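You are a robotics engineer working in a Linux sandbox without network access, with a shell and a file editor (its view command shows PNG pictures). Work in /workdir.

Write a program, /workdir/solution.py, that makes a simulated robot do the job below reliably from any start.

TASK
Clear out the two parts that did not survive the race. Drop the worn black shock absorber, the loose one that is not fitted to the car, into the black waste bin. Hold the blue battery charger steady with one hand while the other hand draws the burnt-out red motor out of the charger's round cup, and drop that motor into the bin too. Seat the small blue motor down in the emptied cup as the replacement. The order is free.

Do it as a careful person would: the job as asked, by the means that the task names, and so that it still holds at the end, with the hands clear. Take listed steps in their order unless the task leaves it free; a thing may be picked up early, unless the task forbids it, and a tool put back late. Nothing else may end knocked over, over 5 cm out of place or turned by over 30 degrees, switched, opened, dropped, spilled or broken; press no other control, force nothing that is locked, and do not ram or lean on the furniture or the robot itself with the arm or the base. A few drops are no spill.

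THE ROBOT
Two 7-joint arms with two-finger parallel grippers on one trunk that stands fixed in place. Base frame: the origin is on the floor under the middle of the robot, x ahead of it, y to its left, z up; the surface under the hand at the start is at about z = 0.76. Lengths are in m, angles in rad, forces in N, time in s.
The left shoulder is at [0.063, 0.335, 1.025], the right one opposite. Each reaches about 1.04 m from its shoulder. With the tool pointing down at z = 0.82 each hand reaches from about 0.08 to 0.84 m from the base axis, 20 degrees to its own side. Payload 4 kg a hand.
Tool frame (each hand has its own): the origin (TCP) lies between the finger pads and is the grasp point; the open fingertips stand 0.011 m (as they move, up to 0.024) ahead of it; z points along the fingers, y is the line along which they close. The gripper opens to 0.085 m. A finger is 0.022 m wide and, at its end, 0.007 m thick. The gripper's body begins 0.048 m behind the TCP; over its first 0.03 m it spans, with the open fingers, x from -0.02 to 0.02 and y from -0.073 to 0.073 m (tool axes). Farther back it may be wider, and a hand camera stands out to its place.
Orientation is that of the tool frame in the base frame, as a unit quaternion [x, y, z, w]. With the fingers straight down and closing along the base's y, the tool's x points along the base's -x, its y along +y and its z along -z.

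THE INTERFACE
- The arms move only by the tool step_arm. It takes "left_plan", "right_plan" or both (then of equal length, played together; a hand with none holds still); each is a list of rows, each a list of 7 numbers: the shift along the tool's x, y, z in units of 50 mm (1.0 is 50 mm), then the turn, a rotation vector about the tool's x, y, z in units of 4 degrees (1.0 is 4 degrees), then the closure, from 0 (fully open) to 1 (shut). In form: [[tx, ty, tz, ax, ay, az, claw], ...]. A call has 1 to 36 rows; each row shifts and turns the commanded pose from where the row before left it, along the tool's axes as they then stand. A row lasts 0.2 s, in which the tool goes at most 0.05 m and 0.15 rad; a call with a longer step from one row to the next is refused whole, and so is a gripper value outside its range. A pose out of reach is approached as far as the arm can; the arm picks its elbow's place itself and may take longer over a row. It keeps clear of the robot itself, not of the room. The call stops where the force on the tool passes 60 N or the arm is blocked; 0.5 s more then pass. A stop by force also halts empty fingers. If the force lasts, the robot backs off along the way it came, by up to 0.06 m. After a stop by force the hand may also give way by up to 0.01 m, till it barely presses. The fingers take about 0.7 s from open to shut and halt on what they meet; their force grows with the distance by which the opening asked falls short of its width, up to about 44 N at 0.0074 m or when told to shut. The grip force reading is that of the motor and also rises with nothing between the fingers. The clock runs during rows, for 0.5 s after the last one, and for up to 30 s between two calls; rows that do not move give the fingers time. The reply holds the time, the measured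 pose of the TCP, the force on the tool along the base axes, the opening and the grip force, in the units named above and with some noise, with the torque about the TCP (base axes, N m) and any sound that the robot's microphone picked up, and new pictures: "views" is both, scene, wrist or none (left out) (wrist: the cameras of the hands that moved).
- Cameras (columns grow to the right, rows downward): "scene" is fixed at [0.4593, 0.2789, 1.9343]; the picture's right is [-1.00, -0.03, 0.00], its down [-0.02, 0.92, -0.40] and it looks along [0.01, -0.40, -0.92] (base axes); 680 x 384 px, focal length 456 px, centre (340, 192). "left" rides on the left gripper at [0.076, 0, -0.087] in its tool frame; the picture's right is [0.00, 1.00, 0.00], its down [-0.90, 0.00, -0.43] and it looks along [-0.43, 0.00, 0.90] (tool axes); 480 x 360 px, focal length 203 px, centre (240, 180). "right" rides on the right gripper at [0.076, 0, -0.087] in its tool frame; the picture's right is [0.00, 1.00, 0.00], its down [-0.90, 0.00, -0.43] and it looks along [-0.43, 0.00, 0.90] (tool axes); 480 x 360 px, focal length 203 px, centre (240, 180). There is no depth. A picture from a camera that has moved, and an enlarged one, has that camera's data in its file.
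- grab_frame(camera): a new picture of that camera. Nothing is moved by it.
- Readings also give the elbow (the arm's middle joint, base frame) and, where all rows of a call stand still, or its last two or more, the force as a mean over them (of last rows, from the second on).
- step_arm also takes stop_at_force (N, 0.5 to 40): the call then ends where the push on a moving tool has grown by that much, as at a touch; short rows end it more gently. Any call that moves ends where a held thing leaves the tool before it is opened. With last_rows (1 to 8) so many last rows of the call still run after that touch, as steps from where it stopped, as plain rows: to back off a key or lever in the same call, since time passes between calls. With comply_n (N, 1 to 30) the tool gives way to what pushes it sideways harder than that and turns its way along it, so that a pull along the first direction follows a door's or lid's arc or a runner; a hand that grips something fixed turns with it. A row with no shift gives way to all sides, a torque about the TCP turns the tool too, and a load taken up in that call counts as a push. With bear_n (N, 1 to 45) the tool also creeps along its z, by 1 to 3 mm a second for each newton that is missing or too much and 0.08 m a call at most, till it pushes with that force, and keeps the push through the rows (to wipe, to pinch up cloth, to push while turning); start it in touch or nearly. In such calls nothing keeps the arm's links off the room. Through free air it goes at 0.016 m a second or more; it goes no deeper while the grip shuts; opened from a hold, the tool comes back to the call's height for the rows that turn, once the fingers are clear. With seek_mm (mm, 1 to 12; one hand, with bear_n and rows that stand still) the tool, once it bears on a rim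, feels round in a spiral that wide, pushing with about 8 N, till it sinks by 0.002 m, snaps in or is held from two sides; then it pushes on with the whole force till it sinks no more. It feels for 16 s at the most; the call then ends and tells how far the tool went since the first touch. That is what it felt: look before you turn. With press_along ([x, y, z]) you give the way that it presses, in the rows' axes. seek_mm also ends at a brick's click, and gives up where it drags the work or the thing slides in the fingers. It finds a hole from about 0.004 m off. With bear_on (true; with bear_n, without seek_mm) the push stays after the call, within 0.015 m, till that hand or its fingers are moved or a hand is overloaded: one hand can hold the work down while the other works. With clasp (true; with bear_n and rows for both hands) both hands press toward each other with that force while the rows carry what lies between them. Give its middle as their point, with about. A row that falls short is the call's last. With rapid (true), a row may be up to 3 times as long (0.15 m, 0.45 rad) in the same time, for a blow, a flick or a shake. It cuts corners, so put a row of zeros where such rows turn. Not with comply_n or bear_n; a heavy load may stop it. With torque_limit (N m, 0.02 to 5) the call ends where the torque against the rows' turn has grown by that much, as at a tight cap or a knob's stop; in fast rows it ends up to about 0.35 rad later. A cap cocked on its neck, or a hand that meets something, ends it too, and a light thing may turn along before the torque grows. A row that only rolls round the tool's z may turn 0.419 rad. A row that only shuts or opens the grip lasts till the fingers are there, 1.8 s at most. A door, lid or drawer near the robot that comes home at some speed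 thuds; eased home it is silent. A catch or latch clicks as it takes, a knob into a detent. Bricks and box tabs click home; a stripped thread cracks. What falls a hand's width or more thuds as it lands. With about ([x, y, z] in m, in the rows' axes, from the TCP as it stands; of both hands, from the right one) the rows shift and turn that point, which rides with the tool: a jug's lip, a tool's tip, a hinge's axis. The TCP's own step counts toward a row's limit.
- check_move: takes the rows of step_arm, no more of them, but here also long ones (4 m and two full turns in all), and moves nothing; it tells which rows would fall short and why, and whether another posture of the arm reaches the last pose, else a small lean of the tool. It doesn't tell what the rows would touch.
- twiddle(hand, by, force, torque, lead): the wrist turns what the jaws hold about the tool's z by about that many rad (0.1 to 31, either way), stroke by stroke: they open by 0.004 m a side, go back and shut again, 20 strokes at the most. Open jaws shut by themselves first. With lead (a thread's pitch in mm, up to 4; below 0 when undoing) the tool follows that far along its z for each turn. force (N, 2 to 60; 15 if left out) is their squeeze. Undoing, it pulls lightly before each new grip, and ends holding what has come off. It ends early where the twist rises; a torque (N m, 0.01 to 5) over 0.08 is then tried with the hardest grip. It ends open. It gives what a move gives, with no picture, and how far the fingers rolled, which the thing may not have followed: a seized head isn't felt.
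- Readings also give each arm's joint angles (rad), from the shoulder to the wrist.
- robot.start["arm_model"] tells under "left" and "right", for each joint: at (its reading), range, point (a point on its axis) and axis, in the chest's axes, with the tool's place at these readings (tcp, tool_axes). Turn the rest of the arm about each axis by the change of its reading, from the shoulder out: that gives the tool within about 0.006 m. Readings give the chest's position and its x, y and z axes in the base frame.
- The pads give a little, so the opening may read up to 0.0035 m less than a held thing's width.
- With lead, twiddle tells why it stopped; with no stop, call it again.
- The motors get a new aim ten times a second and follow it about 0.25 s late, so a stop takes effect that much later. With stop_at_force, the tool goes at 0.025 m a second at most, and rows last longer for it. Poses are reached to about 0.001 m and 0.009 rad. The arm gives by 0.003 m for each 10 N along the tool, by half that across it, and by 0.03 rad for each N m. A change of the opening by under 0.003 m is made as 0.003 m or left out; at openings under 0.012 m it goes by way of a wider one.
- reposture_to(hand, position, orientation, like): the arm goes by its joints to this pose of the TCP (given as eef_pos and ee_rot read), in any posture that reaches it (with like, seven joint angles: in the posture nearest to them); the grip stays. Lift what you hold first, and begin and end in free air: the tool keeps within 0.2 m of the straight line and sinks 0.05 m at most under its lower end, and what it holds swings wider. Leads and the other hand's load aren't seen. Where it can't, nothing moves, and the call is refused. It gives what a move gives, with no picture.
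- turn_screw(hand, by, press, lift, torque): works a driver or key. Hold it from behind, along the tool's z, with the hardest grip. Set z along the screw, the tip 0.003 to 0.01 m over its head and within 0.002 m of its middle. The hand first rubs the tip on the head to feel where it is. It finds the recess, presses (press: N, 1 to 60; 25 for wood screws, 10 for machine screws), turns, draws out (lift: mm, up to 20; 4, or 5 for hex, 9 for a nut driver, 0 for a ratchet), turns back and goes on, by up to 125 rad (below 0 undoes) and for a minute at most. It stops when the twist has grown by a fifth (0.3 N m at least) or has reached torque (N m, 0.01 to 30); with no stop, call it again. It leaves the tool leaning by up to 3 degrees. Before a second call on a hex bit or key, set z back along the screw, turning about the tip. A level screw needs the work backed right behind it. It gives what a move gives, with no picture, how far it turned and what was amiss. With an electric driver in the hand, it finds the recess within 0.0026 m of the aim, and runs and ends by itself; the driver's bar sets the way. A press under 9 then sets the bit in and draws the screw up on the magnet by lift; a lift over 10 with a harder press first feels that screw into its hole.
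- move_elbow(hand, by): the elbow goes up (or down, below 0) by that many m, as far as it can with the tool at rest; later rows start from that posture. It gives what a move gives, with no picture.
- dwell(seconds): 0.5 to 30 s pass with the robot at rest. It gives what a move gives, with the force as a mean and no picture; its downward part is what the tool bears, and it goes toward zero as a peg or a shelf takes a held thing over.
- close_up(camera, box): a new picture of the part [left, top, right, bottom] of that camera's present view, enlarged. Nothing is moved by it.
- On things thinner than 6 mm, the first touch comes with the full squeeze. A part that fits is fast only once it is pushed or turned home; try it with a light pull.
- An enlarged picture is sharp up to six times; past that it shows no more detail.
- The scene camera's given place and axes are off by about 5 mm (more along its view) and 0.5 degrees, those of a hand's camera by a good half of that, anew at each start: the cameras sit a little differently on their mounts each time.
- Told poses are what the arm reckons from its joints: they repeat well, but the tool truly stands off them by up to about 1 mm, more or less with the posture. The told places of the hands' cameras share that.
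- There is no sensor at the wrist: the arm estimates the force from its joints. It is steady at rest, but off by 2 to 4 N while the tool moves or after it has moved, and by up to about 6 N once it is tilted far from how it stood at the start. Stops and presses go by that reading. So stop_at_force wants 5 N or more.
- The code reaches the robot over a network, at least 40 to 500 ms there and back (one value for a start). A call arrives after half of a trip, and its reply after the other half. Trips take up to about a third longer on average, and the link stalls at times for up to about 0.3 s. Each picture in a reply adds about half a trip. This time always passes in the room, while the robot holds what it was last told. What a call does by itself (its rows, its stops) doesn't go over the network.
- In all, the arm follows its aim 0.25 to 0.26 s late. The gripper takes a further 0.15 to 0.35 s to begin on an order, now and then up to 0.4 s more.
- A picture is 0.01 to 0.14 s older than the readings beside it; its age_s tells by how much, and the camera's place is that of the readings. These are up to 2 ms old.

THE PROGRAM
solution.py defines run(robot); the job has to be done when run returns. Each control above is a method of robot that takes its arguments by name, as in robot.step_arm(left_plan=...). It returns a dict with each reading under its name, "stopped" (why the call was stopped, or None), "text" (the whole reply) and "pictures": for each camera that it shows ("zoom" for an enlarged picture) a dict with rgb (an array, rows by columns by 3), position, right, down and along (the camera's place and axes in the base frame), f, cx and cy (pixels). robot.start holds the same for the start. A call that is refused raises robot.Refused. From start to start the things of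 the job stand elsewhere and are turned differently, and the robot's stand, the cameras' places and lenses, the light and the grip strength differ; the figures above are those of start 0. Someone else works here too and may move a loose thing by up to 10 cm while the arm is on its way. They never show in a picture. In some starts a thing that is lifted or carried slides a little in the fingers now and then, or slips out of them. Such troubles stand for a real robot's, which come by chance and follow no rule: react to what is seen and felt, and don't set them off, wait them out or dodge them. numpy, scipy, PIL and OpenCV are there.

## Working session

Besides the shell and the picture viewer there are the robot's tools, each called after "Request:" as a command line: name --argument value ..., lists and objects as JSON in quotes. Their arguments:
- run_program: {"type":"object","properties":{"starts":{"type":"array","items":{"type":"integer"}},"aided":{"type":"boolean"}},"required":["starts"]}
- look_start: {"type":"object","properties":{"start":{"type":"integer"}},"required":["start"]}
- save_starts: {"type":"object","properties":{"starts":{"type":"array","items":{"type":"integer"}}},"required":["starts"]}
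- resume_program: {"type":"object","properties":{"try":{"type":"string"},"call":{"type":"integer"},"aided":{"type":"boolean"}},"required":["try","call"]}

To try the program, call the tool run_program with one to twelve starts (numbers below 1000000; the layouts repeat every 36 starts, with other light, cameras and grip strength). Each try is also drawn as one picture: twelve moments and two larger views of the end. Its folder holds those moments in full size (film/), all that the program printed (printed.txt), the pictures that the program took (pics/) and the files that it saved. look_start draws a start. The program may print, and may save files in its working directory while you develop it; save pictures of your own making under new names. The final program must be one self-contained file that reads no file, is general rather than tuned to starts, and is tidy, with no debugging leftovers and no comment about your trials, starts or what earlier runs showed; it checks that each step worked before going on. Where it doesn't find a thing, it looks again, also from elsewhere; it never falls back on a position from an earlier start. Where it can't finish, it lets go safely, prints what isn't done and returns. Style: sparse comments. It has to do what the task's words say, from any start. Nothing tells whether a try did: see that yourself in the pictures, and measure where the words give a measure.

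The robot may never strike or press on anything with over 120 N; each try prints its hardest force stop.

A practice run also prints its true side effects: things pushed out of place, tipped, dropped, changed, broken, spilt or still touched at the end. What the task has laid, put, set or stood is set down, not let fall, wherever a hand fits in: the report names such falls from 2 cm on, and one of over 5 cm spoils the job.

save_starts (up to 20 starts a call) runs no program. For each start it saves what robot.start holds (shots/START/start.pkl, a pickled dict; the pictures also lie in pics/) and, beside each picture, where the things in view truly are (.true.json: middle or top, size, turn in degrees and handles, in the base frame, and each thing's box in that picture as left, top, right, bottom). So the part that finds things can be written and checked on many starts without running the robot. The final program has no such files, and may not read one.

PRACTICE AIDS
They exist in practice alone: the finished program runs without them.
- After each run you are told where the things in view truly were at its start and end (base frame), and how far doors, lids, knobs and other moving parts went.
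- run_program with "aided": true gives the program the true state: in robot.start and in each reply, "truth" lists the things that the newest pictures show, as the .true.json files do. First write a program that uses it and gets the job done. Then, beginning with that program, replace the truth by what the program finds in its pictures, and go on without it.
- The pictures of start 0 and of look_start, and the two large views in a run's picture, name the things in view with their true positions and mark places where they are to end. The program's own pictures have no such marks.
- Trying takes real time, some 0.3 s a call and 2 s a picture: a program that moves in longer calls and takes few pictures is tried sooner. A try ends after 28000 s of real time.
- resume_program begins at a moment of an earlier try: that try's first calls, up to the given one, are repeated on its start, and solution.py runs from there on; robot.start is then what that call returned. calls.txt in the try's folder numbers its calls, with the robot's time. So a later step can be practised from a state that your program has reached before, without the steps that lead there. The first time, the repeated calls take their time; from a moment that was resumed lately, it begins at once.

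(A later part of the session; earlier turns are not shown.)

Request:
run_program --starts '[910043,910057,910103,910131,910152,910193,910232,910270,910312,910353,910393,910435]'

```text
start 910043: the program ran to its end; ended at 172 s after 100 calls; force stops 0; side effects: none; picture: runs/066_start910043/film.png
truly, at the start (base frame, m): shock absorber middle [0.934, -0.078, 0.781], turned -90.0 degrees; waste bin middle [0.466, -0.209, 0.895], turned -72.0 degrees; battery charger middle [0.665, 0.076, 0.79], turned 8.0 degrees; electric motor middle [0.723, 0.062, 0.829], turned 8.0 degrees; electric motor middle [0.998, 0.159, 0.8], turned -22.0 degrees; charger motor cup top [0.723, 0.061, 0.802], turned 8.0 degrees
truly, at the end (base frame, m): shock absorber middle [0.484, -0.209, 0.771], turned -84.0 degrees; waste bin middle [0.465, -0.21, 0.895], turned -72.0 degrees; battery charger middle [0.665, 0.076, 0.79], turned 8.0 degrees; electric motor middle [0.452, -0.255, 0.782], turned -12.0 degrees; electric motor middle [0.724, 0.06, 0.829], turned -23.0 degrees; charger motor cup top [0.723, 0.061, 0.802], turned 8.0 degrees; motor shaft middle [0.724, 0.06, 0.836], turned to 0.0 degrees (shut 0.0, open 360.0); charger mode dial middle [0.628, 0.016, 0.81], turned to 0.0 degrees (shut 0.0, open 120.0); charger start key middle [0.677, 0.022, 0.802], slid to -0.0 (shut 0.0, open 0.002); kitchen scale middle [0.42, -0.55, 0.769], turned -90.0 degrees
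truly, parts that move: charger start key slides from 0 (shut) to 2 (open) mm: -0 at the start, -0 to -0 on the way, -0 at the end; motor shaft turns from 0 (shut) to 360 (open) degrees: -0 at the start, -0.4 to -0 on the way, 0 at the end; motor shaft turns from 0 (shut) to 360 (open) degrees: -0 at the start, -0 to -0 on the way, -0 at the end; motor shaft turns from 0 (shut) to 360 (open) degrees: 0 at the start, 0 to 0 on the way, 0 at the end; upper washers drawer slides from 0 (shut) to 125 (open) mm: 0 at the start, 0 to 0 on the way, 0 at the end; lower washers drawer slides from 0 (shut) to 125 (open) mm: 0 at the start, 0 to 0 on the way, 0 at the end; upper bearings drawer slides from 0 (shut) to 125 (open) mm: 0 at the start, 0 to 0 on the way, 0 at the end; upper wheel nuts drawer slides from 0 (shut) to 125 (open) mm: 0 at the start, 0 to 0 on the way, 0 at the end
Done: the shock absorber and the red motor are in the bin, and the blue motor is in the cup.

start 910057: the program ran to its end; ended at 236 s after 107 calls; force stops 0; side effects: none; picture: runs/066_start910057/film.png
truly, at the start (base frame, m): shock absorber middle [0.834, -0.128, 0.781], turned -90.0 degrees; waste bin middle [0.329, -0.308, 0.895], turned 93.0 degrees; battery charger middle [0.595, 0.059, 0.79], turned -124.0 degrees; electric motor middle [0.546, 0.026, 0.829], turned -124.0 degrees; electric motor middle [0.854, 0.147, 0.8], turned 147.0 degrees; charger motor cup top [0.546, 0.026, 0.802], turned -124.0 degrees
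truly, at the end (base frame, m): waste bin middle [0.329, -0.31, 0.895], turned 93.0 degrees; battery charger middle [0.595, 0.059, 0.79], turned -124.0 degrees; electric motor middle [0.546, 0.026, 0.829], turned 146.0 degrees; charger motor cup top [0.546, 0.026, 0.802], turned -124.0 degrees; motor shaft middle [0.546, 0.026, 0.836], turned to -0.0 degrees (shut 0.0, open 360.0); charger mode dial middle [0.576, 0.126, 0.81], turned to 0.0 degrees (shut 0.0, open 120.0); charger start key middle [0.547, 0.086, 0.802], slid to -0.0 (shut 0.0, open 0.002); upper washers drawer middle [0.93, 0.269, 1.008], slid to 0.0 (shut 0.0, open 0.125); battery pack middle [0.505, -0.62, 0.771], turned -94.0 degrees; battery pack middle [0.575, -0.61, 0.771], turned -87.0 degrees
truly, parts that move: motor shaft turns from 0 (shut) to 360 (open) degrees: 0 at the start, 0 to 6 on the way, -0 at the end; charger mode dial turns from 0 (shut) to 120 (open) degrees: 0 at the start, 0 to 0 on the way, 0 at the end; charger start key slides from 0 (shut) to 2 (open) mm: -0 at the start, -0 to -0 on the way, -0 at the end; motor shaft turns from 0 (shut) to 360 (open) degrees: -0 at the start, -0 to -0 on the way, -0 at the end; motor shaft turns from 0 (shut) to 360 (open) degrees: 0 at the start, 0 to 0 on the way, 0 at the end; lower washers drawer slides from 0 (shut) to 125 (open) mm: 0 at the start, 0 to 0 on the way, 0 at the end; upper washers drawer slides from 0 (shut) to 125 (open) mm: 0 at the start, 0 to 0 on the way, 0 at the end; upper bearings drawer slides from 0 (shut) to 125 (open) mm: 0 at the start, 0 to 0 on the way, 0 at the end
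Done: the shock absorber and the red motor are in the bin, and the blue motor is in the cup.

start 910103: the program ran to its end; ended at 208 s after 108 calls; force stops 0; side effects: connector was pushed out of place; picture: runs/066_start910103/film.png
truly, at the start (base frame, m): shock absorber middle [0.884, -0.128, 0.781], turned -90.0 degrees; waste bin middle [0.369, -0.281, 0.895], turned 20.0 degrees; battery charger middle [0.6, 0.036, 0.79], turned -107.0 degrees; electric motor middle [0.563, -0.01, 0.829], turned -107.0 degrees; electric motor middle [0.857, 0.106, 0.8], turned 171.0 degrees; charger motor cup top [0.563, -0.01, 0.802], turned -107.0 degrees
truly, at the end (base frame, m): shock absorber middle [0.371, -0.306, 0.772], turned 74.0 degrees; waste bin middle [0.369, -0.282, 0.895], turned 20.0 degrees; battery charger middle [0.6, 0.036, 0.79], turned -107.0 degrees; electric motor middle [0.563, -0.01, 0.829], turned 166.0 degrees; charger motor cup top [0.563, -0.01, 0.802], turned -107.0 degrees; charger mode dial middle [0.562, 0.095, 0.81], turned to 0.0 degrees (shut 0.0, open 120.0); motor shaft middle [0.563, -0.01, 0.836], turned to 0.0 degrees (shut 0.0, open 360.0); charger start key middle [0.546, 0.047, 0.802], slid to -0.0 (shut 0.0, open 0.002); spray bottle trigger middle [0.885, -0.572, 0.985], turned to -0.0 degrees (shut 0.0, open 20.0); front left car wheel middle [0.694, -0.376, 0.793], turned to -0.0 degrees (shut 0.0, open 360.0); front suspension arm middle [0.695, -0.341, 0.782], turned to -0.0 degrees (shut 0.0, open 6.0); right steering hub middle [0.709, -0.243, 0.792], turned to -0.0 degrees (shut -18.0, open 18.0); front right car wheel middle [0.706, -0.227, 0.793], turned to -0.0 degrees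 (shut 0.0, open 360.0); front suspension arm middle [0.701, -0.262, 0.782], turned to -0.0 degrees (shut 0.0, open 6.0); model car chassis middle [0.815, -0.304, 0.817], turned -90.0 degrees
truly, parts that move: lower washers drawer slides from 0 (shut) to 125 (open) mm: 0 at the start, 0 to 0 on the way, 0 at the end; motor shaft turns from 0 (shut) to 360 (open) degrees: -0 at the start, -0 to 9.6 on the way, 0 at the end; upper washers drawer slides from 0 (shut) to 125 (open) mm: 0 at the start, 0 to 0 on the way, 0 at the end; upper bearings drawer slides from 0 (shut) to 125 (open) mm: 0 at the start, 0 to 0 on the way, 0 at the end; lower bearings drawer slides from 0 (shut) to 125 (open) mm: 0 at the start, 0 to 0 on the way, 0 at the end; lower wheel nuts drawer slides from 0 (shut) to 125 (open) mm: 0 at the start, 0 to 0 on the way, 0 at the end; charger mode dial turns from 0 (shut) to 120 (open) degrees: 0 at the start, 0 to 0 on the way, 0 at the end; charger start key slides from 0 (shut) to 2 (open) mm: -0 at the start, -0 to -0 on the way, -0 at the end
Done: the shock absorber and the red motor are in the bin, and the blue motor is in the cup.

start 910131: the program ran to its end; ended at 199 s after 114 calls; force stops 0; side effects: none; picture: runs/066_start910131/film.png
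truly, at the start (base frame, m): shock absorber middle [0.783, -0.101, 0.769], turned 3.0 degrees; waste bin middle [0.408, -0.281, 0.895], turned 65.0 degrees; battery charger middle [0.508, 0.066, 0.79], turned -38.0 degrees; electric motor middle [0.537, 0.014, 0.829], turned -38.0 degrees; electric motor middle [0.919, 0.164, 0.8], turned -56.0 degrees; charger motor cup top [0.537, 0.014, 0.802], turned -38.0 degrees; charger mode dial middle [0.439, 0.052, 0.81], turned to 0.0 degrees (shut 0.0, open 120.0)
truly, at the end (base frame, m): shock absorber middle [0.791, -0.102, 0.768], turned 1.0 degrees; waste bin middle [0.409, -0.282, 0.895], turned 65.0 degrees; battery charger middle [0.508, 0.066, 0.79], turned -38.0 degrees; electric motor middle [0.461, -0.323, 0.793], turned -113.0 degrees; electric motor middle [0.536, 0.015, 0.829], turned -65.0 degrees; charger motor cup top [0.537, 0.015, 0.802], turned -38.0 degrees; charger mode dial middle [0.439, 0.052, 0.81], turned to 0.0 degrees (shut 0.0, open 120.0); upper washers drawer middle [0.93, 0.319, 1.008], slid to 0.0 (shut 0.0, open 0.125); charger start key middle [0.478, 0.02, 0.802], slid to -0.0 (shut 0.0, open 0.002); battery charger cord middle [0.701, 0.066, 0.79]
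truly, parts that move: charger mode dial turns from 0 (shut) to 120 (open) degrees: 0 at the start, 0 to 0 on the way, 0 at the end; motor shaft turns from 0 (shut) to 360 (open) degrees: -0 at the start, -0 to 0.7 on the way, -0 at the end; charger start key slides from 0 (shut) to 2 (open) mm: -0 at the start, -0 to -0 on the way, -0 at the end; front right car wheel turns from 0 (shut) to 360 (open) degrees: -0 at the start, -0 to -0 on the way, -0 at the end; right steering hub turns from -18 (shut) to 18 (open) degrees: -0 at the start, -0 to -0 on the way, -0 at the end; front suspension arm turns from 0 (shut) to 6 (open) degrees: -0 at the start, -0 to -0 on the way, -0 at the end; front suspension arm turns from 0 (shut) to 6 (open) degrees: -0 at the start, -0 to -0 on the way, -0 at the end; front suspension arm turns from 0 (shut) to 6 (open) degrees: -0 at the start, -0 to -0 on the way, -0 at the end
Not done: the shock absorber is not in the bin (no hand can get at the shock absorber).

start 910152: the program ran to its end; ended at 256 s after 108 calls; force stops 0; side effects: none; picture: runs/066_start910152/film.png
truly, at the start (base frame, m): shock absorber middle [0.834, -0.078, 0.781], turned -90.0 degrees; waste bin middle [0.415, -0.238, 0.895], turned -76.0 degrees; battery charger middle [0.609, 0.106, 0.79], turned -174.0 degrees; electric motor middle [0.552, 0.121, 0.829], turned -174.0 degrees; electric motor middle [0.864, 0.167, 0.8], turned -70.0 degrees; charger motor cup top [0.552, 0.121, 0.802], turned -174.0 degrees
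truly, at the end (base frame, m): shock absorber middle [0.43, -0.261, 0.772], turned 70.0 degrees; waste bin middle [0.413, -0.237, 0.895], turned -76.0 degrees; battery charger middle [0.609, 0.106, 0.79], turned -173.0 degrees; electric motor middle [0.375, -0.204, 0.782], turned -117.0 degrees; electric motor middle [0.554, 0.121, 0.829], turned -77.0 degrees; charger motor cup top [0.552, 0.121, 0.802], turned -173.0 degrees; motor shaft middle [0.554, 0.121, 0.836], turned to 0.0 degrees (shut 0.0, open 360.0); charger mode dial middle [0.648, 0.165, 0.81], turned to 0.0 degrees (shut 0.0, open 120.0); charger start key middle [0.598, 0.16, 0.802], slid to -0.0 (shut 0.0, open 0.002); front right car wheel middle [0.656, -0.177, 0.793], turned to -0.0 degrees (shut 0.0, open 360.0); front suspension arm middle [0.651, -0.212, 0.782], turned to -0.0 degrees (shut 0.0, open 6.0); upper washers drawer middle [0.93, 0.319, 1.008], slid to 0.0 (shut 0.0, open 0.125); battery charger cord middle [0.539, -0.021, 0.789]; charger plug middle [0.626, -0.013, 0.781], turned -89.0 degrees; front suspension arm middle [0.645, -0.291, 0.782], turned to -0.0 degrees (shut 0.0, open 6.0)
truly, parts that move: charger mode dial turns from 0 (shut) to 120 (open) degrees: 0 at the start, 0 to 0 on the way, 0 at the end; motor shaft turns from 0 (shut) to 360 (open) degrees: -0 at the start, -0.7 to -0 on the way, 0 at the end; charger start key slides from 0 (shut) to 2 (open) mm: -0 at the start, -0 to -0 on the way, -0 at the end; front right car wheel turns from 0 (shut) to 360 (open) degrees: -0 at the start, -0 to -0 on the way, -0 at the end; motor shaft turns from 0 (shut) to 360 (open) degrees: -0 at the start, -0 to -0 on the way, -0 at the end; motor shaft turns from 0 (shut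) to 360 (open) degrees: -0 at the start, -0 to -0 on the way, -0 at the end; front left car wheel turns from 0 (shut) to 360 (open) degrees: -0 at the start, -0 to -0 on the way, -0 at the end; left steering hub turns from -18 (shut) to 18 (open) degrees: -0 at the start, -0 to -0 on the way, -0 at the end
Done: the shock absorber and the red motor are in the bin, and the blue motor is in the cup.

start 910193: the program ran to its end; ended at 202 s after 108 calls; force stops 0; side effects: none; picture: runs/066_start910193/film.png
truly, at the start (base frame, m): shock absorber middle [0.834, -0.178, 0.781], turned -90.0 degrees; waste bin middle [0.324, -0.306, 0.895], turned 156.0 degrees; battery charger middle [0.601, -0.013, 0.79], turned 131.0 degrees; electric motor middle [0.582, 0.043, 0.829], turned 131.0 degrees; electric motor middle [0.961, 0.116, 0.8], turned 144.0 degrees; charger motor cup top [0.582, 0.043, 0.802], turned 131.0 degrees
truly, at the end (base frame, m): shock absorber middle [0.34, -0.33, 0.772], turned 137.0 degrees; waste bin middle [0.324, -0.306, 0.895], turned 156.0 degrees; battery charger middle [0.601, -0.013, 0.79], turned 131.0 degrees; electric motor middle [0.31, -0.244, 0.791], turned 179.0 degrees; electric motor middle [0.583, 0.042, 0.829], turned 49.0 degrees; charger motor cup top [0.582, 0.043, 0.802], turned 131.0 degrees
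truly, parts that move: charger mode dial turns from 0 (shut) to 120 (open) degrees: 0 at the start, 0 to 0 on the way, 0 at the end; charger start key slides from 0 (shut) to 2 (open) mm: -0 at the start, -0 to -0 on the way, -0 at the end; lower washers drawer slides from 0 (shut) to 125 (open) mm: 0 at the start, 0 to 0 on the way, 0 at the end; motor shaft turns from 0 (shut) to 360 (open) degrees: -0 at the start, -0.5 to -0 on the way, -0 at the end; motor shaft turns from 0 (shut) to 360 (open) degrees: 0 at the start, 0 to 0 on the way, 0 at the end; motor shaft turns from 0 (shut) to 360 (open) degrees: -0 at the start, -0 to -0 on the way, -0 at the end; front right car wheel turns from 0 (shut) to 360 (open) degrees: -0 at the start, -0 to -0 on the way, -0 at the end; right steering hub turns from -18 (shut) to 18 (open) degrees: -0 at the start, -0 to -0 on the way, -0 at the end
Done: the shock absorber and the red motor are in the bin, and the blue motor is in the cup.

start 910232: the program ran to its end; ended at 220 s after 116 calls; force stops 0; side effects: none; picture: runs/066_start910232/film.png
truly, at the start (base frame, m): shock absorber middle [0.516, 0.028, 0.781], turned 90.0 degrees; waste bin middle [0.947, 0.228, 0.895], turned -104.0 degrees; battery charger middle [0.749, -0.161, 0.79], turned 135.0 degrees; electric motor middle [0.726, -0.106, 0.829], turned 135.0 degrees; electric motor middle [0.408, -0.275, 0.8], turned 28.0 degrees; charger motor cup top [0.726, -0.106, 0.802], turned 135.0 degrees; upper washers drawer middle [0.42, -0.369, 1.008], slid to 0.0 (shut 0.0, open 0.125); lower washers drawer middle [0.42, -0.369, 0.935], slid to 0.0 (shut 0.0, open 0.125); hex driver middle [0.363, -0.139, 0.849], turned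 86.0 degrees; hex driver middle [0.365, -0.119, 0.849], turned 86.0 degrees; hex driver middle [0.367, -0.098, 0.849], turned 86.0 degrees; hex driver middle [0.368, -0.078, 0.849], turned 86.0 degrees; hex driver middle [0.37, -0.058, 0.849], turned 86.0 degrees; hex driver middle [0.371, -0.037, 0.849], turned 86.0 degrees; tool stand middle [0.369, -0.08, 0.861], turned 90.0 degrees; hex driver middle [0.373, -0.017, 0.849], turned 86.0 degrees
truly, at the end (base frame, m): shock absorber middle [1.006, 0.241, 0.772], turned 160.0 degrees; waste bin middle [0.948, 0.225, 0.895], turned -104.0 degrees; battery charger middle [0.749, -0.161, 0.79], turned 135.0 degrees; electric motor middle [0.922, 0.223, 0.782], turned 90.0 degrees; electric motor middle [0.727, -0.106, 0.829], turned -96.0 degrees; charger motor cup top [0.726, -0.106, 0.802], turned 135.0 degrees; upper washers drawer middle [0.42, -0.369, 1.008], slid to 0.0 (shut 0.0, open 0.125); lower washers drawer middle [0.42, -0.369, 0.935], slid to 0.0 (shut 0.0, open 0.125); drive pins drawer middle [0.42, -0.563, 1.008], slid to 0.0 (shut 0.0, open 0.125); lower wheel nuts drawer middle [0.42, -0.466, 0.935], slid to 0.0 (shut 0.0, open 0.125)
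truly, parts that move: upper washers drawer slides from 0 (shut) to 125 (open) mm: 0 at the start, 0 to 0 on the way, 0 at the end; lower washers drawer slides from 0 (shut) to 125 (open) mm: 0 at the start, 0 to 0 on the way, 0 at the end; charger mode dial turns from 0 (shut) to 120 (open) degrees: 0 at the start, 0 to 0 on the way, 0 at the end; upper bearings drawer slides from 0 (shut) to 125 (open) mm: 0 at the start, 0 to 0 on the way, 0 at the end; motor shaft turns from 0 (shut) to 360 (open) degrees: -0 at the start, -12.5 to 9 on the way, 0 at the end; charger start key slides from 0 (shut) to 2 (open) mm: -0 at the start, -0 to -0 on the way, -0 at the end; front right car wheel turns from 0 (shut) to 360 (open) degrees: -0 at the start, -0 to -0 on the way, -0 at the end; right steering hub turns from -18 (shut) to 18 (open) degrees: -0 at the start, -0 to -0 on the way, -0 at the end
Done: the shock absorber and the red motor are in the bin, and the blue motor is in the cup.

start 910270: the program ran to its end; ended at 209 s after 117 calls; force stops 0; side effects: none; picture: runs/066_start910270/film.png
truly, at the start (base frame, m): shock absorber middle [0.834, -0.078, 0.781], turned -90.0 degrees; waste bin middle [0.402, -0.286, 0.895], turned 89.0 degrees; battery charger middle [0.606, 0.071, 0.79], turned -149.0 degrees; electric motor middle [0.548, 0.061, 0.829], turned -149.0 degrees; electric motor middle [0.781, -0.026, 0.8], turned -4.0 degrees; charger motor cup top [0.548, 0.061, 0.802], turned -149.0 degrees
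truly, at the end (base frame, m): shock absorber middle [0.403, -0.314, 0.771], turned -121.0 degrees; waste bin middle [0.398, -0.299, 0.895], turned 89.0 degrees; battery charger middle [0.606, 0.071, 0.79], turned -149.0 degrees; electric motor middle [0.55, 0.06, 0.829], turned 54.0 degrees; charger motor cup top [0.548, 0.061, 0.802], turned -149.0 degrees
truly, parts that move: charger mode dial turns from 0 (shut) to 120 (open) degrees: 0 at the start, 0 to 0 on the way, 0 at the end; motor shaft turns from 0 (shut) to 360 (open) degrees: 0 at the start, 0 to 0.2 on the way, -0 at the end; charger start key slides from 0 (shut) to 2 (open) mm: -0 at the start, -0 to -0 on the way, -0 at the end; motor shaft turns from 0 (shut) to 360 (open) degrees: 0 at the start, 0 to 0 on the way, 0 at the end; motor shaft turns from 0 (shut) to 360 (open) degrees: 0 at the start, 0 to 0 on the way, 0 at the end; front right car wheel turns from 0 (shut) to 360 (open) degrees: -0 at the start, -0 to -0 on the way, -0 at the end; lower washers drawer slides from 0 (shut) to 125 (open) mm: 0 at the start, 0 to 0 on the way, 0 at the end; rear right car wheel turns from 0 (shut) to 360 (open) degrees: -0 at the start, -0 to -0 on the way, -0 at the end
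Done: the shock absorber and the red motor are in the bin, and the blue motor is in the cup.

start 910312: the program ran to its end; ended at 160 s after 94 calls; force stops 0; side effects: none; picture: runs/066_start910312/film.png
truly, at the start (base frame, m): shock absorber middle [0.834, -0.028, 0.781], turned -90.0 degrees; waste bin middle [0.364, 0.039, 0.895], turned -58.0 degrees; battery charger middle [0.65, 0.18, 0.79], turned -90.0 degrees; electric motor middle [0.628, 0.125, 0.829], turned -90.0 degrees; electric motor middle [0.893, 0.214, 0.8], turned 24.0 degrees; charger motor cup top [0.628, 0.125, 0.802], turned -90.0 degrees
truly, at the end (base frame, m): waste bin middle [0.362, 0.039, 0.895], turned -58.0 degrees; battery charger middle [0.65, 0.18, 0.79], turned -90.0 degrees; electric motor middle [0.32, 0.013, 0.782], turned -112.0 degrees; electric motor middle [0.628, 0.126, 0.829], turned -11.0 degrees; charger motor cup top [0.628, 0.125, 0.802], turned -90.0 degrees; upper washers drawer middle [0.93, 0.369, 1.008], slid to 0.0 (shut 0.0, open 0.125); upper wheel nuts drawer middle [0.93, 0.466, 1.008], slid to 0.0 (shut 0.0, open 0.125); charger mode dial middle [0.596, 0.225, 0.81], turned to 0.0 degrees (shut 0.0, open 120.0); lower washers drawer middle [0.93, 0.369, 0.935], slid to 0.0 (shut 0.0, open 0.125); motor shaft middle [0.628, 0.126, 0.836], turned to 0.0 degrees (shut 0.0, open 360.0); lower wheel nuts drawer middle [0.93, 0.466, 0.935], slid to 0.0 (shut 0.0, open 0.125); charger start key middle [0.595, 0.175, 0.802], slid to -0.0 (shut 0.0, open 0.002); drive pins drawer middle [0.93, 0.563, 1.008], slid to 0.0 (shut 0.0, open 0.125); sponge middle [0.59, 0.43, 0.776]; battery pack middle [0.668, 0.42,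 0.771], turned -82.0 degrees
truly, parts that move: charger mode dial turns from 0 (shut) to 120 (open) degrees: 0 at the start, 0 to 0 on the way, 0 at the end; motor shaft turns from 0 (shut) to 360 (open) degrees: 0 at the start, 0 to 14.2 on the way, 0 at the end; motor shaft turns from 0 (shut) to 360 (open) degrees: 0 at the start, 0 to 0 on the way, 0 at the end; motor shaft turns from 0 (shut) to 360 (open) degrees: 0 at the start, 0 to 0 on the way, 0 at the end; charger start key slides from 0 (shut) to 2 (open) mm: -0 at the start, -0 to -0 on the way, -0 at the end; lower washers drawer slides from 0 (shut) to 125 (open) mm: 0 at the start, 0 to 0 on the way, 0 at the end; upper bearings drawer slides from 0 (shut) to 125 (open) mm: 0 at the start, 0 to 0 on the way, 0 at the end; front right car wheel turns from 0 (shut) to 360 (open) degrees: -0 at the start, -0 to -0 on the way, -0 at the end
Done: the shock absorber and the red motor are in the bin, and the blue motor is in the cup.

start 910353: the program ran to its end; ended at 190 s after 104 calls; force stops 0; side effects: none; picture: runs/066_start910353/film.png
truly, at the start (base frame, m): shock absorber middle [0.834, 0.022, 0.781], turned -90.0 degrees; waste bin middle [0.359, -0.08, 0.895], turned -9.0 degrees; battery charger middle [0.635, 0.143, 0.79], turned -113.0 degrees; electric motor middle [0.593, 0.101, 0.829], turned -113.0 degrees; electric motor middle [0.859, 0.222, 0.8], turned 38.0 degrees; charger motor cup top [0.593, 0.101, 0.802], turned -113.0 degrees
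truly, at the end (base frame, m): shock absorber middle [0.287, -0.082, 0.772], turned 103.0 degrees; waste bin middle [0.359, -0.08, 0.895], turned -9.0 degrees; battery charger middle [0.635, 0.143, 0.79], turned -113.0 degrees; electric motor middle [0.398, -0.132, 0.782], turned 152.0 degrees; electric motor middle [0.594, 0.102, 0.829], turned 29.0 degrees; charger motor cup top [0.593, 0.101, 0.802], turned -113.0 degrees; motor shaft middle [0.594, 0.102, 0.836], turned to -0.0 degrees (shut 0.0, open 360.0); charger mode dial middle [0.603, 0.206, 0.81], turned to 0.0 degrees (shut 0.0, open 120.0); charger start key middle [0.583, 0.16, 0.802], slid to -0.0 (shut 0.0, open 0.002); battery charger cord middle [0.745, 0.085, 0.799]
truly, parts that move: motor shaft turns from 0 (shut) to 360 (open) degrees: 0 at the start, 0 to 3.2 on the way, -0 at the end; charger mode dial turns from 0 (shut) to 120 (open) degrees: 0 at the start, 0 to 0 on the way, 0 at the end; charger start key slides from 0 (shut) to 2 (open) mm: -0 at the start, -0 to -0 on the way, -0 at the end; motor shaft turns from 0 (shut) to 360 (open) degrees: 0 at the start, 0 to 0 on the way, 0 at the end; motor shaft turns from 0 (shut) to 360 (open) degrees: 0 at the start, 0 to 0 on the way, 0 at the end; front right car wheel turns from 0 (shut) to 360 (open) degrees: -0 at the start, -0 to -0 on the way, -0 at the end; front suspension arm turns from 0 (shut) to 6 (open) degrees: -0 at the start, -0 to -0 on the way, -0 at the end; rear right car wheel turns from 0 (shut) to 360 (open) degrees: -0 at the start, -0 to -0 on the way, -0 at the end
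Done: the shock absorber and the red motor are in the bin, and the blue motor is in the cup.

start 910393: the program ran to its end; ended at 209 s after 114 calls; force stops 0; side effects: none; picture: runs/066_start910393/film.png
truly, at the start (base frame, m): shock absorber middle [0.834, -0.078, 0.781], turned -90.0 degrees; waste bin middle [0.3, -0.217, 0.895], turned -152.0 degrees; battery charger middle [0.603, 0.134, 0.79], turned -57.0 degrees; electric motor middle [0.615, 0.076, 0.829], turned -57.0 degrees; electric motor middle [0.778, 0.133, 0.8], turned -169.0 degrees; charger motor cup top [0.615, 0.076, 0.802], turned -57.0 degrees
truly, at the end (base frame, m): shock absorber middle [0.312, -0.191, 0.772], turned -103.0 degrees; waste bin middle [0.3, -0.217, 0.895], turned -151.0 degrees; battery charger middle [0.603, 0.134, 0.79], turned -57.0 degrees; electric motor middle [0.281, -0.244, 0.791], turned -74.0 degrees; electric motor middle [0.614, 0.076, 0.829], turned -174.0 degrees; charger motor cup top [0.615, 0.076, 0.802], turned -57.0 degrees; motor shaft middle [0.614, 0.076, 0.836], turned to 0.0 degrees (shut 0.0, open 360.0); charger mode dial middle [0.533, 0.142, 0.81], turned to 0.0 degrees (shut 0.0, open 120.0); charger start key middle [0.56, 0.1, 0.802], slid to -0.0 (shut 0.0, open 0.002); front right car wheel middle [0.656, -0.177, 0.793], turned to -0.0 degrees (shut 0.0, open 360.0); front suspension arm middle [0.651, -0.212, 0.782], turned to -0.0 degrees (shut 0.0, open 6.0); upper washers drawer middle [0.93, 0.32, 1.008], slid to 0.0 (shut 0.0, open 0.125); battery charger cord middle [0.745, 0.061, 0.79]; front suspension arm middle [0.645, -0.291, 0.782], turned to -0.0 degrees (shut 0.0, open 6.0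)
truly, parts that move: motor shaft turns from 0 (shut) to 360 (open) degrees: -0 at the start, -0 to -0 on the way, 0 at the end; charger mode dial turns from 0 (shut) to 120 (open) degrees: 0 at the start, 0 to 0 on the way, 0 at the end; charger start key slides from 0 (shut) to 2 (open) mm: -0 at the start, -0 to -0 on the way, -0 at the end; lower washers drawer slides from 0 (shut) to 125 (open) mm: 0 at the start, 0 to 0 on the way, 0 at the end; upper bearings drawer slides from 0 (shut) to 125 (open) mm: 0 at the start, 0 to 0 on the way, 0 at the end; motor shaft turns from 0 (shut) to 360 (open) degrees: 0 at the start, 0 to 0 on the way, 0 at the end; motor shaft turns from 0 (shut) to 360 (open) degrees: -0 at the start, -0 to -0 on the way, -0 at the end; upper washers drawer slides from 0 (shut) to 125 (open) mm: 0 at the start, 0 to 0 on the way, 0 at the end
Done: the shock absorber and the red motor are in the bin, and the blue motor is in the cup.

start 910435: the program ran to its end; ended at 205 s after 112 calls; force stops 0; side effects: none; picture: runs/066_start910435/film.png
truly, at the start (base frame, m): shock absorber middle [0.834, -0.078, 0.781], turned -90.0 degrees; waste bin middle [0.324, -0.195, 0.895], turned 140.0 degrees; battery charger middle [0.519, 0.089, 0.79], turned -16.0 degrees; electric motor middle [0.566, 0.053, 0.829], turned -16.0 degrees; electric motor middle [0.792, 0.198, 0.8], turned 63.0 degrees; charger motor cup top [0.566, 0.053, 0.802], turned -16.0 degrees; charger mode dial middle [0.461, 0.049, 0.81], turned to 0.0 degrees (shut 0.0, open 120.0)
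truly, at the end (base frame, m): shock absorber middle [0.271, -0.198, 0.772], turned 19.0 degrees; waste bin middle [0.324, -0.196, 0.895], turned 140.0 degrees; battery charger middle [0.519, 0.089, 0.79], turned -16.0 degrees; electric motor middle [0.565, 0.054, 0.829], turned 79.0 degrees; charger motor cup top [0.566, 0.053, 0.802], turned -16.0 degrees; motor shaft middle [0.565, 0.054, 0.836], turned to -0.0 degrees (shut 0.0, open 360.0); charger mode dial middle [0.461, 0.049, 0.81], turned to 0.0 degrees (shut 0.0, open 120.0); charger start key middle [0.509, 0.035, 0.802], slid to -0.0 (shut 0.0, open 0.002); battery charger cord middle [0.694, 0.096, 0.789]; upper washers drawer middle [0.93, 0.319, 1.008], slid to 0.0 (shut 0.0, open 0.125)
truly, parts that move: charger mode dial turns from 0 (shut) to 120 (open) degrees: 0 at the start, 0 to 0 on the way, 0 at the end; motor shaft turns from 0 (shut) to 360 (open) degrees: 0 at the start, -2 to 0 on the way, -0 at the end; charger start key slides from 0 (shut) to 2 (open) mm: -0 at the start, -0 to -0 on the way, -0 at the end; front right car wheel turns from 0 (shut) to 360 (open) degrees: -0 at the start, -0 to -0 on the way, -0 at the end; front suspension arm turns from 0 (shut) to 6 (open) degrees: -0 at the start, -0 to -0 on the way, -0 at the end; motor shaft turns from 0 (shut) to 360 (open) degrees: 0 at the start, 0 to 0 on the way, 0 at the end; motor shaft turns from 0 (shut) to 360 (open) degrees: 0 at the start, 0 to 0 on the way, 0 at the end; right steering hub turns from -18 (shut) to 18 (open) degrees: -0 at the start, -0 to -0 on the way, -0 at the end
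Done: the shock absorber and the red motor are in the bin, and the blue motor is in the cup.
```

```bash
cd /workdir; sed -n 1180,1560p solution.py
```

```text
        eye = point - line * distance[:, None]
        clear = distance_to(solids, point + (eye - point)[:, None] * np.linspace(0.3, 1, 8)[:, None]).min(1)
        merit = -5 * line[:, 2] - 5 * distance + 25 * np.minimum(clear, 0.04)
        for hand in [h for h in HANDS if h != pilot.busy and not len(pilot.load[h])]:
            q, index = pilot.arms[hand].postures(eye - rotation @ CAMERA, rotation, (0.0,))
            if len(q):
                good = (pilot.arms[hand].slack(q) > 0.2) & (pilot.clearance(hand, q, solids) > 0.03) & (clear[index] > 0)
                score = merit[index] - 0.3 * np.linalg.norm(q - pilot.joints(hand), axis=1)
                found += [(score[k], hand, q[k]) for k in np.flatnonzero(good)]
        for _, hand, q in best_first(found)[:30:10]:
            try:
                if pilot.claw[hand] < 1:
                    pilot.grip(hand, 0)
                pilot.travel(hand, q, solids + self.cord)
            except NoWay:
                continue
            return hand
        return None

    def follow_charger(self):
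        """Follows the charger in the scene camera, if it has been moved."""
        view, was = self.look("scene"), self.known["charger"]
        here, _ = polish([view], "charger", was, 0.004, shares=(1,))
        score, pose = self.candidates([view], "charger")[0]
        if (view.likeness("charger", was)[1] > 0.4 and score > max(here + 0.15, 1.3 * self.SURE["charger"])
                and 0.02 < np.linalg.norm(pose[0] - was[0]) < 0.13):
            self.note("charger", pose)

    def follow_bin(self, camera):
        """Makes sure of the bin, if the camera shows its rim; the scene camera is only good for large shifts."""
        rim = self.look(camera).rim_near(self.known["bin"][0])
        if rim is not None and (camera in HANDS or not self.in_bin(rim, BIN_RADIUS - 0.035)):
            self.note("bin", upright(*rim[:2], TABLE_Z))
        return rim is not None

    def in_hand(self, hand, name, grasp, view):
        """The held motor's pose in the tool frame, as the hand's camera sees it now."""
        p, r = self.pilot.pose(hand)
        pose = (p + r @ grasp[0], r @ grasp[1])
        near = self.zoom(hand, view, name, pose, load=False)
        fits = []
        for tilt, slide in itertools.product((None, -0.4, -0.2, 0.0, 0.2, 0.4), (0.0, 0.009, 0.018)):
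            swing = turn(r[:, 1], tilt or 0.0)
            fit = near.fit(name, (p + swing @ (pose[0] - p) - UP * slide, swing @ pose[1]),
                           [0.005, 0.001, 0.005, 0, 0 if tilt is None else 0.2, 0], r)
            support = near.likeness(name, fit)[0] + 0.2 * np.log(1 + len(near.edges(name, fit, 2)[0]))
            fits.append((support + 0.1 * (tilt is None) - 3 * slide, fit))
        fit = best_first(fits)[0][1]
        return ((fit[0] - p) @ r, r.T @ fit[1]) if near.likeness(name, fit)[0] > 0.3 else grasp


STAND_OFF, LIFT, PUSH = 0.075, 0.06, 0.1


def tip_drop(rotation, width):
    """How far the lowest corner of the fingertips lies under the TCP."""
    return (-rotation[..., 2, 2] * tip_reach(width) + 0.011 * np.abs(rotation[..., 2, 0])
            + (width / 2 + 0.005) * np.abs(rotation[..., 2, 1]))


def closing_room(position, rotation, widest, narrowest, solids):
    """How near the fingertips come to the solids while they close."""
    width, x, side, y, back = grid(np.linspace(widest, narrowest, 4), [-0.011, 0, 0.011], [-1, 1], [0, 0.007], [0, 0.006])
    corners = np.c_[x, side * (width / 2 + y), tip_reach(width) - back]
    near = [solid for solid in solids if distance_to([solid], position[:1]).min(initial=1) < 0.15]
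    return distance_to(near, position[:, None] + corners @ rotation.transpose(0, 2, 1)).min(1)


def camera_under(rotation):
    return rotation[:, 2, 0] < -0.1


def motor_grips(pose):
    """Tool poses that grip the can near its top, and the style of each: its tilt, roll and depth on the motor."""
    base, axis = pose[0], pose[1][:, 2]
    side = unit(np.cross(UP, axis)) if axis[2] < 0.99 else np.array([0.0, 1, 0])
    styles = np.transpose(grid(np.radians(np.arange(0, 161, 5)), [0, np.pi], [0.013, 0.006]))
    azimuth, style = grid(np.radians(np.arange(-180, 180, 10)), np.arange(len(styles)))
    tilt, roll, depth = styles[style].T
    rotation = np.array([np.cross(side, axis), side, axis]).T @ leaning(azimuth, tilt, roll)
    position = base + axis * 0.0395 - rotation[:, :, 2] * (tip_reach(2 * MOTOR_RADIUS) - depth)[:, None]
    floor = base[2] - MOTOR_RADIUS * np.hypot(*axis[:2])
    keep = (rotation[:, 2, 2] < 0.1) & (position[:, 2] - tip_drop(rotation, 2 * MOTOR_RADIUS) > floor + 0.001)
    keep &= (depth > 0.01) | (tilt > 0.5)
    return position[keep], rotation[keep], style[keep], 100 * (depth[keep] - 0.013)


def shock_grips(pose, places, solids):
    """Tool poses that grip the shock absorber across its body at these places along it, and the merit of each."""
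    middle, axis = pose[0], pose[1][:, 2]
    skew, tilt, roll, along, over = grid(np.radians(np.arange(-55, 56, 5)), np.radians(np.arange(-65, 66, 5)),
                                         [0, np.pi], places, [0.0015, 0.0055])
    azimuth, pivot = np.arctan2(axis[1], axis[0]), middle + axis * along[:, None]
    rotation = leaning(azimuth + skew, tilt, roll)
    position = pivot - rotation[:, :, 2] * (tip_reach(2 * SHOCK_RADIUS) - 0.005)
    position[:, 2] = middle[2] - SHOCK_RADIUS + over + tip_drop(rotation, 2 * SHOCK_RADIUS)
    # The closing fingers swing it square to them.
    share, end = grid(np.linspace(0, 1, 4), [-SHOCK_LENGTH / 2, SHOCK_LENGTH / 2])
    room = distance_to(solids, pivot[:, None] + heading(azimuth + skew[:, None] * share) * (end - along[:, None])[..., None])
    merit = -3 * skew ** 2 - 0.8 * np.abs(tilt) - 1000 * (over - 0.001) - 0.3 * camera_under(rotation)
    lack = np.maximum(np.minimum(room[:, :2].min(1) - 0.001, 0.006) - room.min(1), 0)
    return position, rotation, np.where(lack > 0.004, -np.inf, merit - 200 * lack)


def end_grips(name, pose, solids):
    """Tool poses that grip a lying thing by its two ends, and the merit of each."""
    axis, tip = pose[1][:, 2], tip_reach(0.06)
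    middle = pose[0] + axis * (0 if name == "shock" else MOTOR_SHAFT / 2)
    tilt, roll, aside, depth = grid(np.radians(np.arange(-70, 71, 5)), [0, np.pi], [-0.007, -0.004, 0, 0.004, 0.007],
                                    [0.0025, 0.004, 0.008])
    rotation = leaning(np.arctan2(axis[1], axis[0]) + np.pi / 2 + 0 * tilt, tilt, roll)
    position = middle - rotation[:, :, 0] * aside[:, None] - rotation[:, :, 2] * (tip - depth)[:, None]
    margin = np.min([closing_room(position, rotation, OPEN, 0.06, solids), depth, 0.011 - np.abs(aside)], axis=0)
    return position, rotation, 500 * margin - 4 - np.abs(tilt) - 0.3 * camera_under(rotation)


class Reach:
    """One way for a hand to come to a pose along its fingers."""

    def __init__(self, hand, index, position, rotation, width, trail, merit):
        self.hand, self.index, self.position, self.rotation = hand, index, position, rotation
        self.width, self.trail, self.merit = width, trail, merit
        self.ready = position - rotation[:, 2] * STAND_OFF


class Handler:
    """Takes, carries and sets down things, one at a time."""

    def __init__(self, robot):
        self.pilot = Pilot(robot)
        self.sight = Sight(self.pilot)
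        self.hand = self.held = self.grasp = self.rest = None
        self.failed = []

    def snag(self, position, rotation, balls):
        """How much the hand would brush the charger's cord in each pose, from 0 to 1. Its map is too rough for more."""
        centres = position[..., None, :] + balls[:, :3] @ rotation.swapaxes(-1, -2)
        low, room = centres[..., 2] - balls[:, 3] < 0.89, np.ones(centres.shape[:-1])
        room[low] = distance_to(self.sight.cord, centres[low])
        return ramp((room - balls[:, 3]).min(-1), 0.015, -0.02)

    def reaches(self, hand, position, rotation, width, merit, solids, onward=UP * LIFT, most=40):
        """The best ways to these poses and onward from them, with the postures from the stand-off point on."""
        pilot, arm = self.pilot, self.pilot.arms[hand]
        balls = hand_balls(width)
        centres = position[:, None] + balls[:, :3] @ rotation.transpose(0, 2, 1)
        fits = np.flatnonzero((distance_to(solids, centres) - balls[:, 3] - balls[:, 4]).min(1) > 0)
        q, index = arm.postures(position[fits], rotation[fits], (-1.0, -0.5, 0.0, 0.5, 1.0))
        good = arm.slack(q) > 0.12
        q, index = q[good], fits[index[good]]
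        if not len(q):
            return []
        wide, snag = balls[balls[:, 3] > 0.01], np.zeros(len(position))
        for back in (0, 0.5, 1):
            p, r = position[fits], rotation[fits]
            snag[fits] = np.maximum(snag[fits], self.snag(p - r[:, :, 2] * back * STAND_OFF, r, balls))
        room = pilot.clearance(hand, q, solids, wide)
        score = (merit[index] - 10 * snag[index] + 40 * np.minimum(room, 0.03) + 2 * np.minimum(arm.slack(q), 0.45)
                 - 0.12 * np.linalg.norm(q - pilot.joints(hand), axis=1) - 0.1 * q[:, 2] ** 2)
        for reach in [reach for reach in self.failed if reach.hand == hand]:
            score -= 2 * ((np.linalg.norm(position[index] - reach.position, axis=1) < 0.02)
                          & ((rotation[index] * reach.rotation).sum((1, 2)) > 2.85))
        best = [k for k in np.argsort(-score) if room[k] > 0][:12 * most]
        if not best:
            return []
        q, index, score = q[best], index[best], score[best]
        p, r, shares = position[index], rotation[index], np.linspace(0.2, 1, 5)
        back, good = arm.follow(q, *between(p, r, p - r[:, :, 2] * STAND_OFF, r, shares))
        good &= (pilot.clearance(hand, back, solids, balls).min(1) > 0) & (arm.slack(back).min(1) > 0.08)
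        on, free = arm.follow(q, *between(p, r, p + onward, r, shares))
        good &= free & (pilot.clearance(hand, on, solids, wide).min(1) > 0) & (arm.slack(on).min(1) > 0.05)
        trail = np.concatenate([back[:, ::-1], q[:, None], on], 1)
        picks = np.flatnonzero(good)
        picks = picks[np.sort(np.unique(index[picks], return_index=True)[1])][:most]
        return [Reach(hand, index[k], p[k], r[k], width, trail[k], score[k]) for k in picks]

    def is_at(self, reach):
        p, r = self.pilot.aim[reach.hand]
        return np.linalg.norm(p - reach.ready) < 0.04 and (r * reach.rotation).sum() > 2.85

    def come_to(self, reach):
        pilot, hand = self.pilot, reach.hand
        if abs(pilot.width(hand) - reach.width) > 0.003:
            pilot.grip(hand, reach.width)
        if not self.is_at(reach) or np.abs(pilot.joints(hand) - reach.trail[0]).max() > 0.15:
            pilot.travel(hand, reach.trail[0], self.sight.solids() + self.sight.cord, reach.trail[1:])
        pilot.glide(hand, [(reach.ready, reach.rotation)])

    def close_in(self, name, plan):
        """Goes to the stand-off point of the best reach, looks from there and plans anew until the plan holds."""
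        looker = None
        for _ in range(8):
            self.sight.need(name)
            reaches = looker and plan((looker,)) or plan(HANDS)
            if not reaches and name in self.sight.glimpsed:
                self.sight.search(name)
                continue
            if not reaches:
                raise NoWay(f"no hand can get at the {NAMES[name]}")
            reach = max(reaches, key=lambda r: r.merit + 0.5 * self.is_at(r))
            holds = reach.hand == looker and self.is_at(reach)
            try:
                self.come_to(reach)
            except NoWay:
                self.failed.append(reach)
                looker = None
                continue
            if holds:
                return reach
            looker = reach.hand
            self.sight.inspect(name, looker)
        raise Trouble(f"the hand does not get to the {NAMES[name]}")

    def pinch(self, name, reach, thinnest, thickest, rise=0.0):
        """Goes in, watching that the thing stays where it is, and grips; or else backs out."""
        pilot, hand = self.pilot, reach.hand
        for way_left in (0.04, 0.0):
            goal = reach.position - reach.rotation[:, 2] * way_left
            if self.sight.has_moved(name, hand):
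                pilot.glide(hand, [(reach.ready, reach.rotation)])
                self.sight.inspect(name, hand)
                raise Upset(f"the {NAMES[name]} was moved")
            pilot.glide(hand, [(goal, reach.rotation)], 0.02, stop_at_force=9)
            if np.linalg.norm(pilot.pose(hand)[0] - goal) > 0.005:
                break
        else:
            if thinnest < pilot.grip(hand, 0, rise) < thickest:
                return
        self.failed.append(reach)
        self.back_out(reach)
        raise Trouble(f"the grip missed the {NAMES[name]}")

    def back_out(self, reach, rise=0.0):
        pilot, hand = self.pilot, reach.hand
        pilot.grip(hand, reach.width)
        if rise:
            pilot.shift(hand, UP * rise)
        p, r = pilot.aim[hand]
        for _ in range(2):
            if not pilot.glide(hand, [(p - r[:, 2] * STAND_OFF, r)], 0.02):
                break

    def take(self, name, reach):
        pilot, hand = self.pilot, reach.hand
        by_ends = abs(reach.rotation[:, 1] @ self.sight.known[name][1][:, 2]) > 0.9
        widths = (0.035, 0.07) if by_ends else (0.009, 0.025) if name == "shock" else (0.031, 0.039)
        rise = 0.0 if pilot.busy else 0.008  # the fingertips are not to rest on the bench
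        self.pinch(name, reach, *widths, rise)
        (p, r), (base, turned) = pilot.aim[hand], self.sight.known.pop(name)
        base, turned = (base + UP * rise - p) @ r, r.T @ turned
        if not by_ends:
            # The fingers draw the thing to their middle and square to them.
            base[1], turned = 0, Rotation.align_vectors([turned[:, 2] * [1, 0, 1]], [turned[:, 2]])[0].as_matrix() @ turned
        self.hand, self.held, self.rest = hand, name, r @ turned
        self.set_grasp((base, turned))
        self.failed.append(reach)
        self.check_hold(pilot.shift(hand, UP * (LIFT - rise), 0.012))
        self.failed.pop()

    def opening(self):
        return min(max(self.pilot.width(self.hand) + 0.016, 0.04), OPEN)

    def set_grasp(self, grasp):
        """Notes the held thing's pose in the tool frame."""
        along, radius = ((-0.024, 0, 0.024), 0.01) if self.held == "shock" else ((0.012, 0.035), 0.021)
        self.grasp = grasp
        self.pilot.load[self.hand] = np.array([[*(grasp[0] + grasp[1][:, 2] * s), radius, 0.002] for s in along])

    def let_go(self):
        self.pilot.load[self.hand] = np.empty((0, 5))
        self.hand = self.held = None

    def check_hold(self, stopped=None):
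        pilot, hand, name = self.pilot, self.hand, self.held
        if stopped:
            pilot.stay(hand, 4)
        if pilot.width(hand) < 0.0015:
            self.let_go()
            self.sight.lost[name] = pilot.pose(hand)[0]
            pilot.call("dwell", seconds=2)
            raise Upset(f"the {NAMES[name]} slipped out of the fingers")
        if stopped:
            raise Trouble(f"the {hand} arm was stopped: {stopped}")

    def fall_risk(self, points):
        """Cost per metre of carrying the thing here: a fall is worse from high up, on other things or near an edge."""
        sight = self.sight
        spots = np.concatenate([points[..., :2], 0 * points[..., :1] + 0.79], -1)
        tall = [solid for solid in sight.solids(("bin",)) + sight.cord if solid[7] > 0.78]
        crowded = ramp(distance_to(tall, spots), 0.09, 0.02)
        crowded = np.maximum(crowded, ~within(TABLE, local(sight.known["bench"], points), -0.1))
        crowded = crowded + 3 * ramp(distance_to([post(lump, 0.0, 0.8) for lump in sight.lumps], spots), 0.12, 0.05)
        risk = 0.5 + (points[..., 2] - TABLE_Z) * (6 + 30 * crowded)
        if self.held == "blue":
            return risk + 50 * (sight.in_bin(points, -0.03) & (points[..., 2] > BIN_TOP))
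        return np.where(sight.in_bin(points, 0.025), 0.5, risk)

    def carry(self, position, rotation, merit):
        """Carries the held thing to one of the tool poses, low and over open bench where it can. Returns which."""
        pilot, hand, solids = self.pilot, self.hand, self.sight.solids()
        arm, random = pilot.arms[hand], pilot.random
        q, index = arm.postures(position, rotation, (-1.0, -0.5, 0.0, 0.5, 1.0))
        room = pilot.clearance(hand, q, solids) if len(q) else np.empty(0)
        good = (room > 0) & (arm.slack(q) > 0.12)
        if not good.any():
            raise NoWay(f"the {hand} hand cannot bring the {NAMES[self.held]} there")
        score = (merit[index] + 30 * np.minimum(room, 0.03) + 2 * np.minimum(arm.slack(q), 0.4))[good]
        q, index = q[good], index[good]
        p0, r0 = pilot.aim[hand]
        twist = Rotation.from_matrix(r0.T @ rotation[index]).as_rotvec()
        odds = np.exp(2 * (score - 0.5 * np.linalg.norm(twist, axis=1)))
        count = 500
        pick = random.choice(len(q), count, p=odds / odds.sum())
        p3, r3 = position[index[pick]], rotation[index[pick]]
        spread = 0.3 * np.linalg.norm((p3 - p0)[:, :2], axis=1, keepdims=True)
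        p1 = p0 + (p3 - p0) * random.uniform(0, 0.9, (count, 1))
        p1[:, :2] += random.normal(size=(count, 2)) * spread * random.uniform(0, 1, (count, 1))
        p1[:, 2] = p0[2] + random.exponential(0.03, count)
        p2 = p1.copy()
        p2[:, 2] = np.maximum(p1[:, 2], p3[:, 2])
        shares = np.sort(random.uniform(0, 1, (count, 2)))
        r1, r2 = (r0 @ Rotation.from_rotvec(twist[pick] * shares[:, k, None]).as_matrix() for k in (0, 1))
        stations = [(np.tile(p0, (count, 1)), np.tile(r0, (count, 1, 1))), (p1, r1), (p2, r2), (p3, r3)]
        legs = [between(*a, *b, np.arange(1, 15) / 14) for a, b in itertools.pairwise(stations)]
        path, turned = (np.concatenate(part, 1) for part in zip(*legs))
        trail, good = arm.follow(np.tile(pilot.joints(hand), (count, 1)), path, turned)
        room = pilot.clearance(hand, trail, solids)
        travelled = np.linalg.norm(path - p0, axis=2)
        good &= (room > np.minimum(pilot.clearance(hand, pilot.joints(hand), solids) - 0.002 + 0.2 * travelled, 0)).all(1)
        good &= arm.slack(trail[:, 3:]).min(1) > 0.06
        steps = np.linalg.norm(np.diff(path, axis=1), axis=2)
        worth = (merit[index[pick]] + 2 * np.minimum(arm.slack(trail[:, -1]), 0.4) + 20 * np.minimum(room[:, -1], 0.03)
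                 + 40 * np.minimum(room + 0.3 * np.maximum(0, 0.1 - travelled), 0.025).min(1)
                 - (steps * self.fall_risk(path[:, 1:])).sum(1) - 0.2 * np.linalg.norm(twist[pick], axis=1)
                 - 150 * (steps * self.snag(path[:, 1:], turned[:, 1:], pilot.balls(hand))).sum(1))
        if good.any():
            k = np.flatnonzero(good)[np.argmax(worth[good])]
            pilot.make_way(other(hand), trail[k], solids)
            self.check_hold()
            self.check_hold(pilot.glide(hand, [(p[k], r[k]) for p, r in stations[1:]], 0.035))
            return index[pick[k]]
        k = np.argmax(score - 0.2 * np.linalg.norm(q - pilot.joints(hand), axis=1))
        try:
            pilot.travel(hand, q[k], solids + self.sight.cord)
        except Trouble:
            pilot.stay(hand, 4)
            raise
        finally:
            self.check_hold()
        return index[k]

    def hover(self, position, rotation, merit):
        """Carries the held thing to just over one of these poses of its own. Returns the hand's way down to it."""
        turned = rotation @ self.grasp[1].T
        ways = self.reaches(self.hand, position - turned @ self.grasp[0], turned, self.opening(), merit,
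                            self.sight.solids(), most=72)
        if not ways:
            raise NoWay(f"the {self.hand} hand cannot set the {NAMES[self.held]} down there")
        return ways[self.carry(*(np.array(part) for part in zip(*((w.position + UP * LIFT, w.rotation, w.merit) for w in ways))))]

    def release(self, way):
        """Opens the fingers round the thing where it stands, and backs out."""
        (p, r), name = self.pilot.pose(self.hand), self.held
        self.sight.note(name, (p + r @ self.grasp[0], r @ self.grasp[1]))
        self.let_go()
        self.back_out(way)

    def put_down(self):
        """Sets the held thing on open bench that both hands reach: upright if it can, or else pointing at the robot."""
        sight, pilot = self.sight, self.pilot
        spots = np.transpose(grid(np.arange(0.3, 0.85, 0.03), np.arange(-0.45, 0.46, 0.03), [0.79]))
        levels = np.array([[sight.ground(spot + off) for off in 0.05 * heading(np.arange(8) * np.pi / 4)] for spot in spots])
        room = distance_to([solid for solid in sight.solids() if solid[7] > 0.775] + sight.cord, spots)
        good = (np.ptp(levels, axis=1) == 0) & (room > 0.05) & within(TABLE, local(sight.known["bench"], spots), -0.1)
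        worth = (15 * np.minimum(room, 0.12) - 4 * np.linalg.norm(spots[:, :2] - [0.55, 0], axis=1)
                 - 2 * np.linalg.norm(spots - pilot.aim[self.hand][0], axis=1))
        best = [k for k in np.argsort(-worth) if good[k]][:60:2]
        rests = [(np.eye(3), 0.0, 2.0)] if self.held != "shock" else []
        if not rests or self.rest[2, 2] < 0.3:
            rests.append((self.rest, SHOCK_RADIUS if self.held == "shock" else MOTOR_RADIUS, 0.0))
        spot, yaw, rest = grid(np.array(best, int), np.radians(np.arange(0, 360, 15)), np.arange(len(rests)))
```

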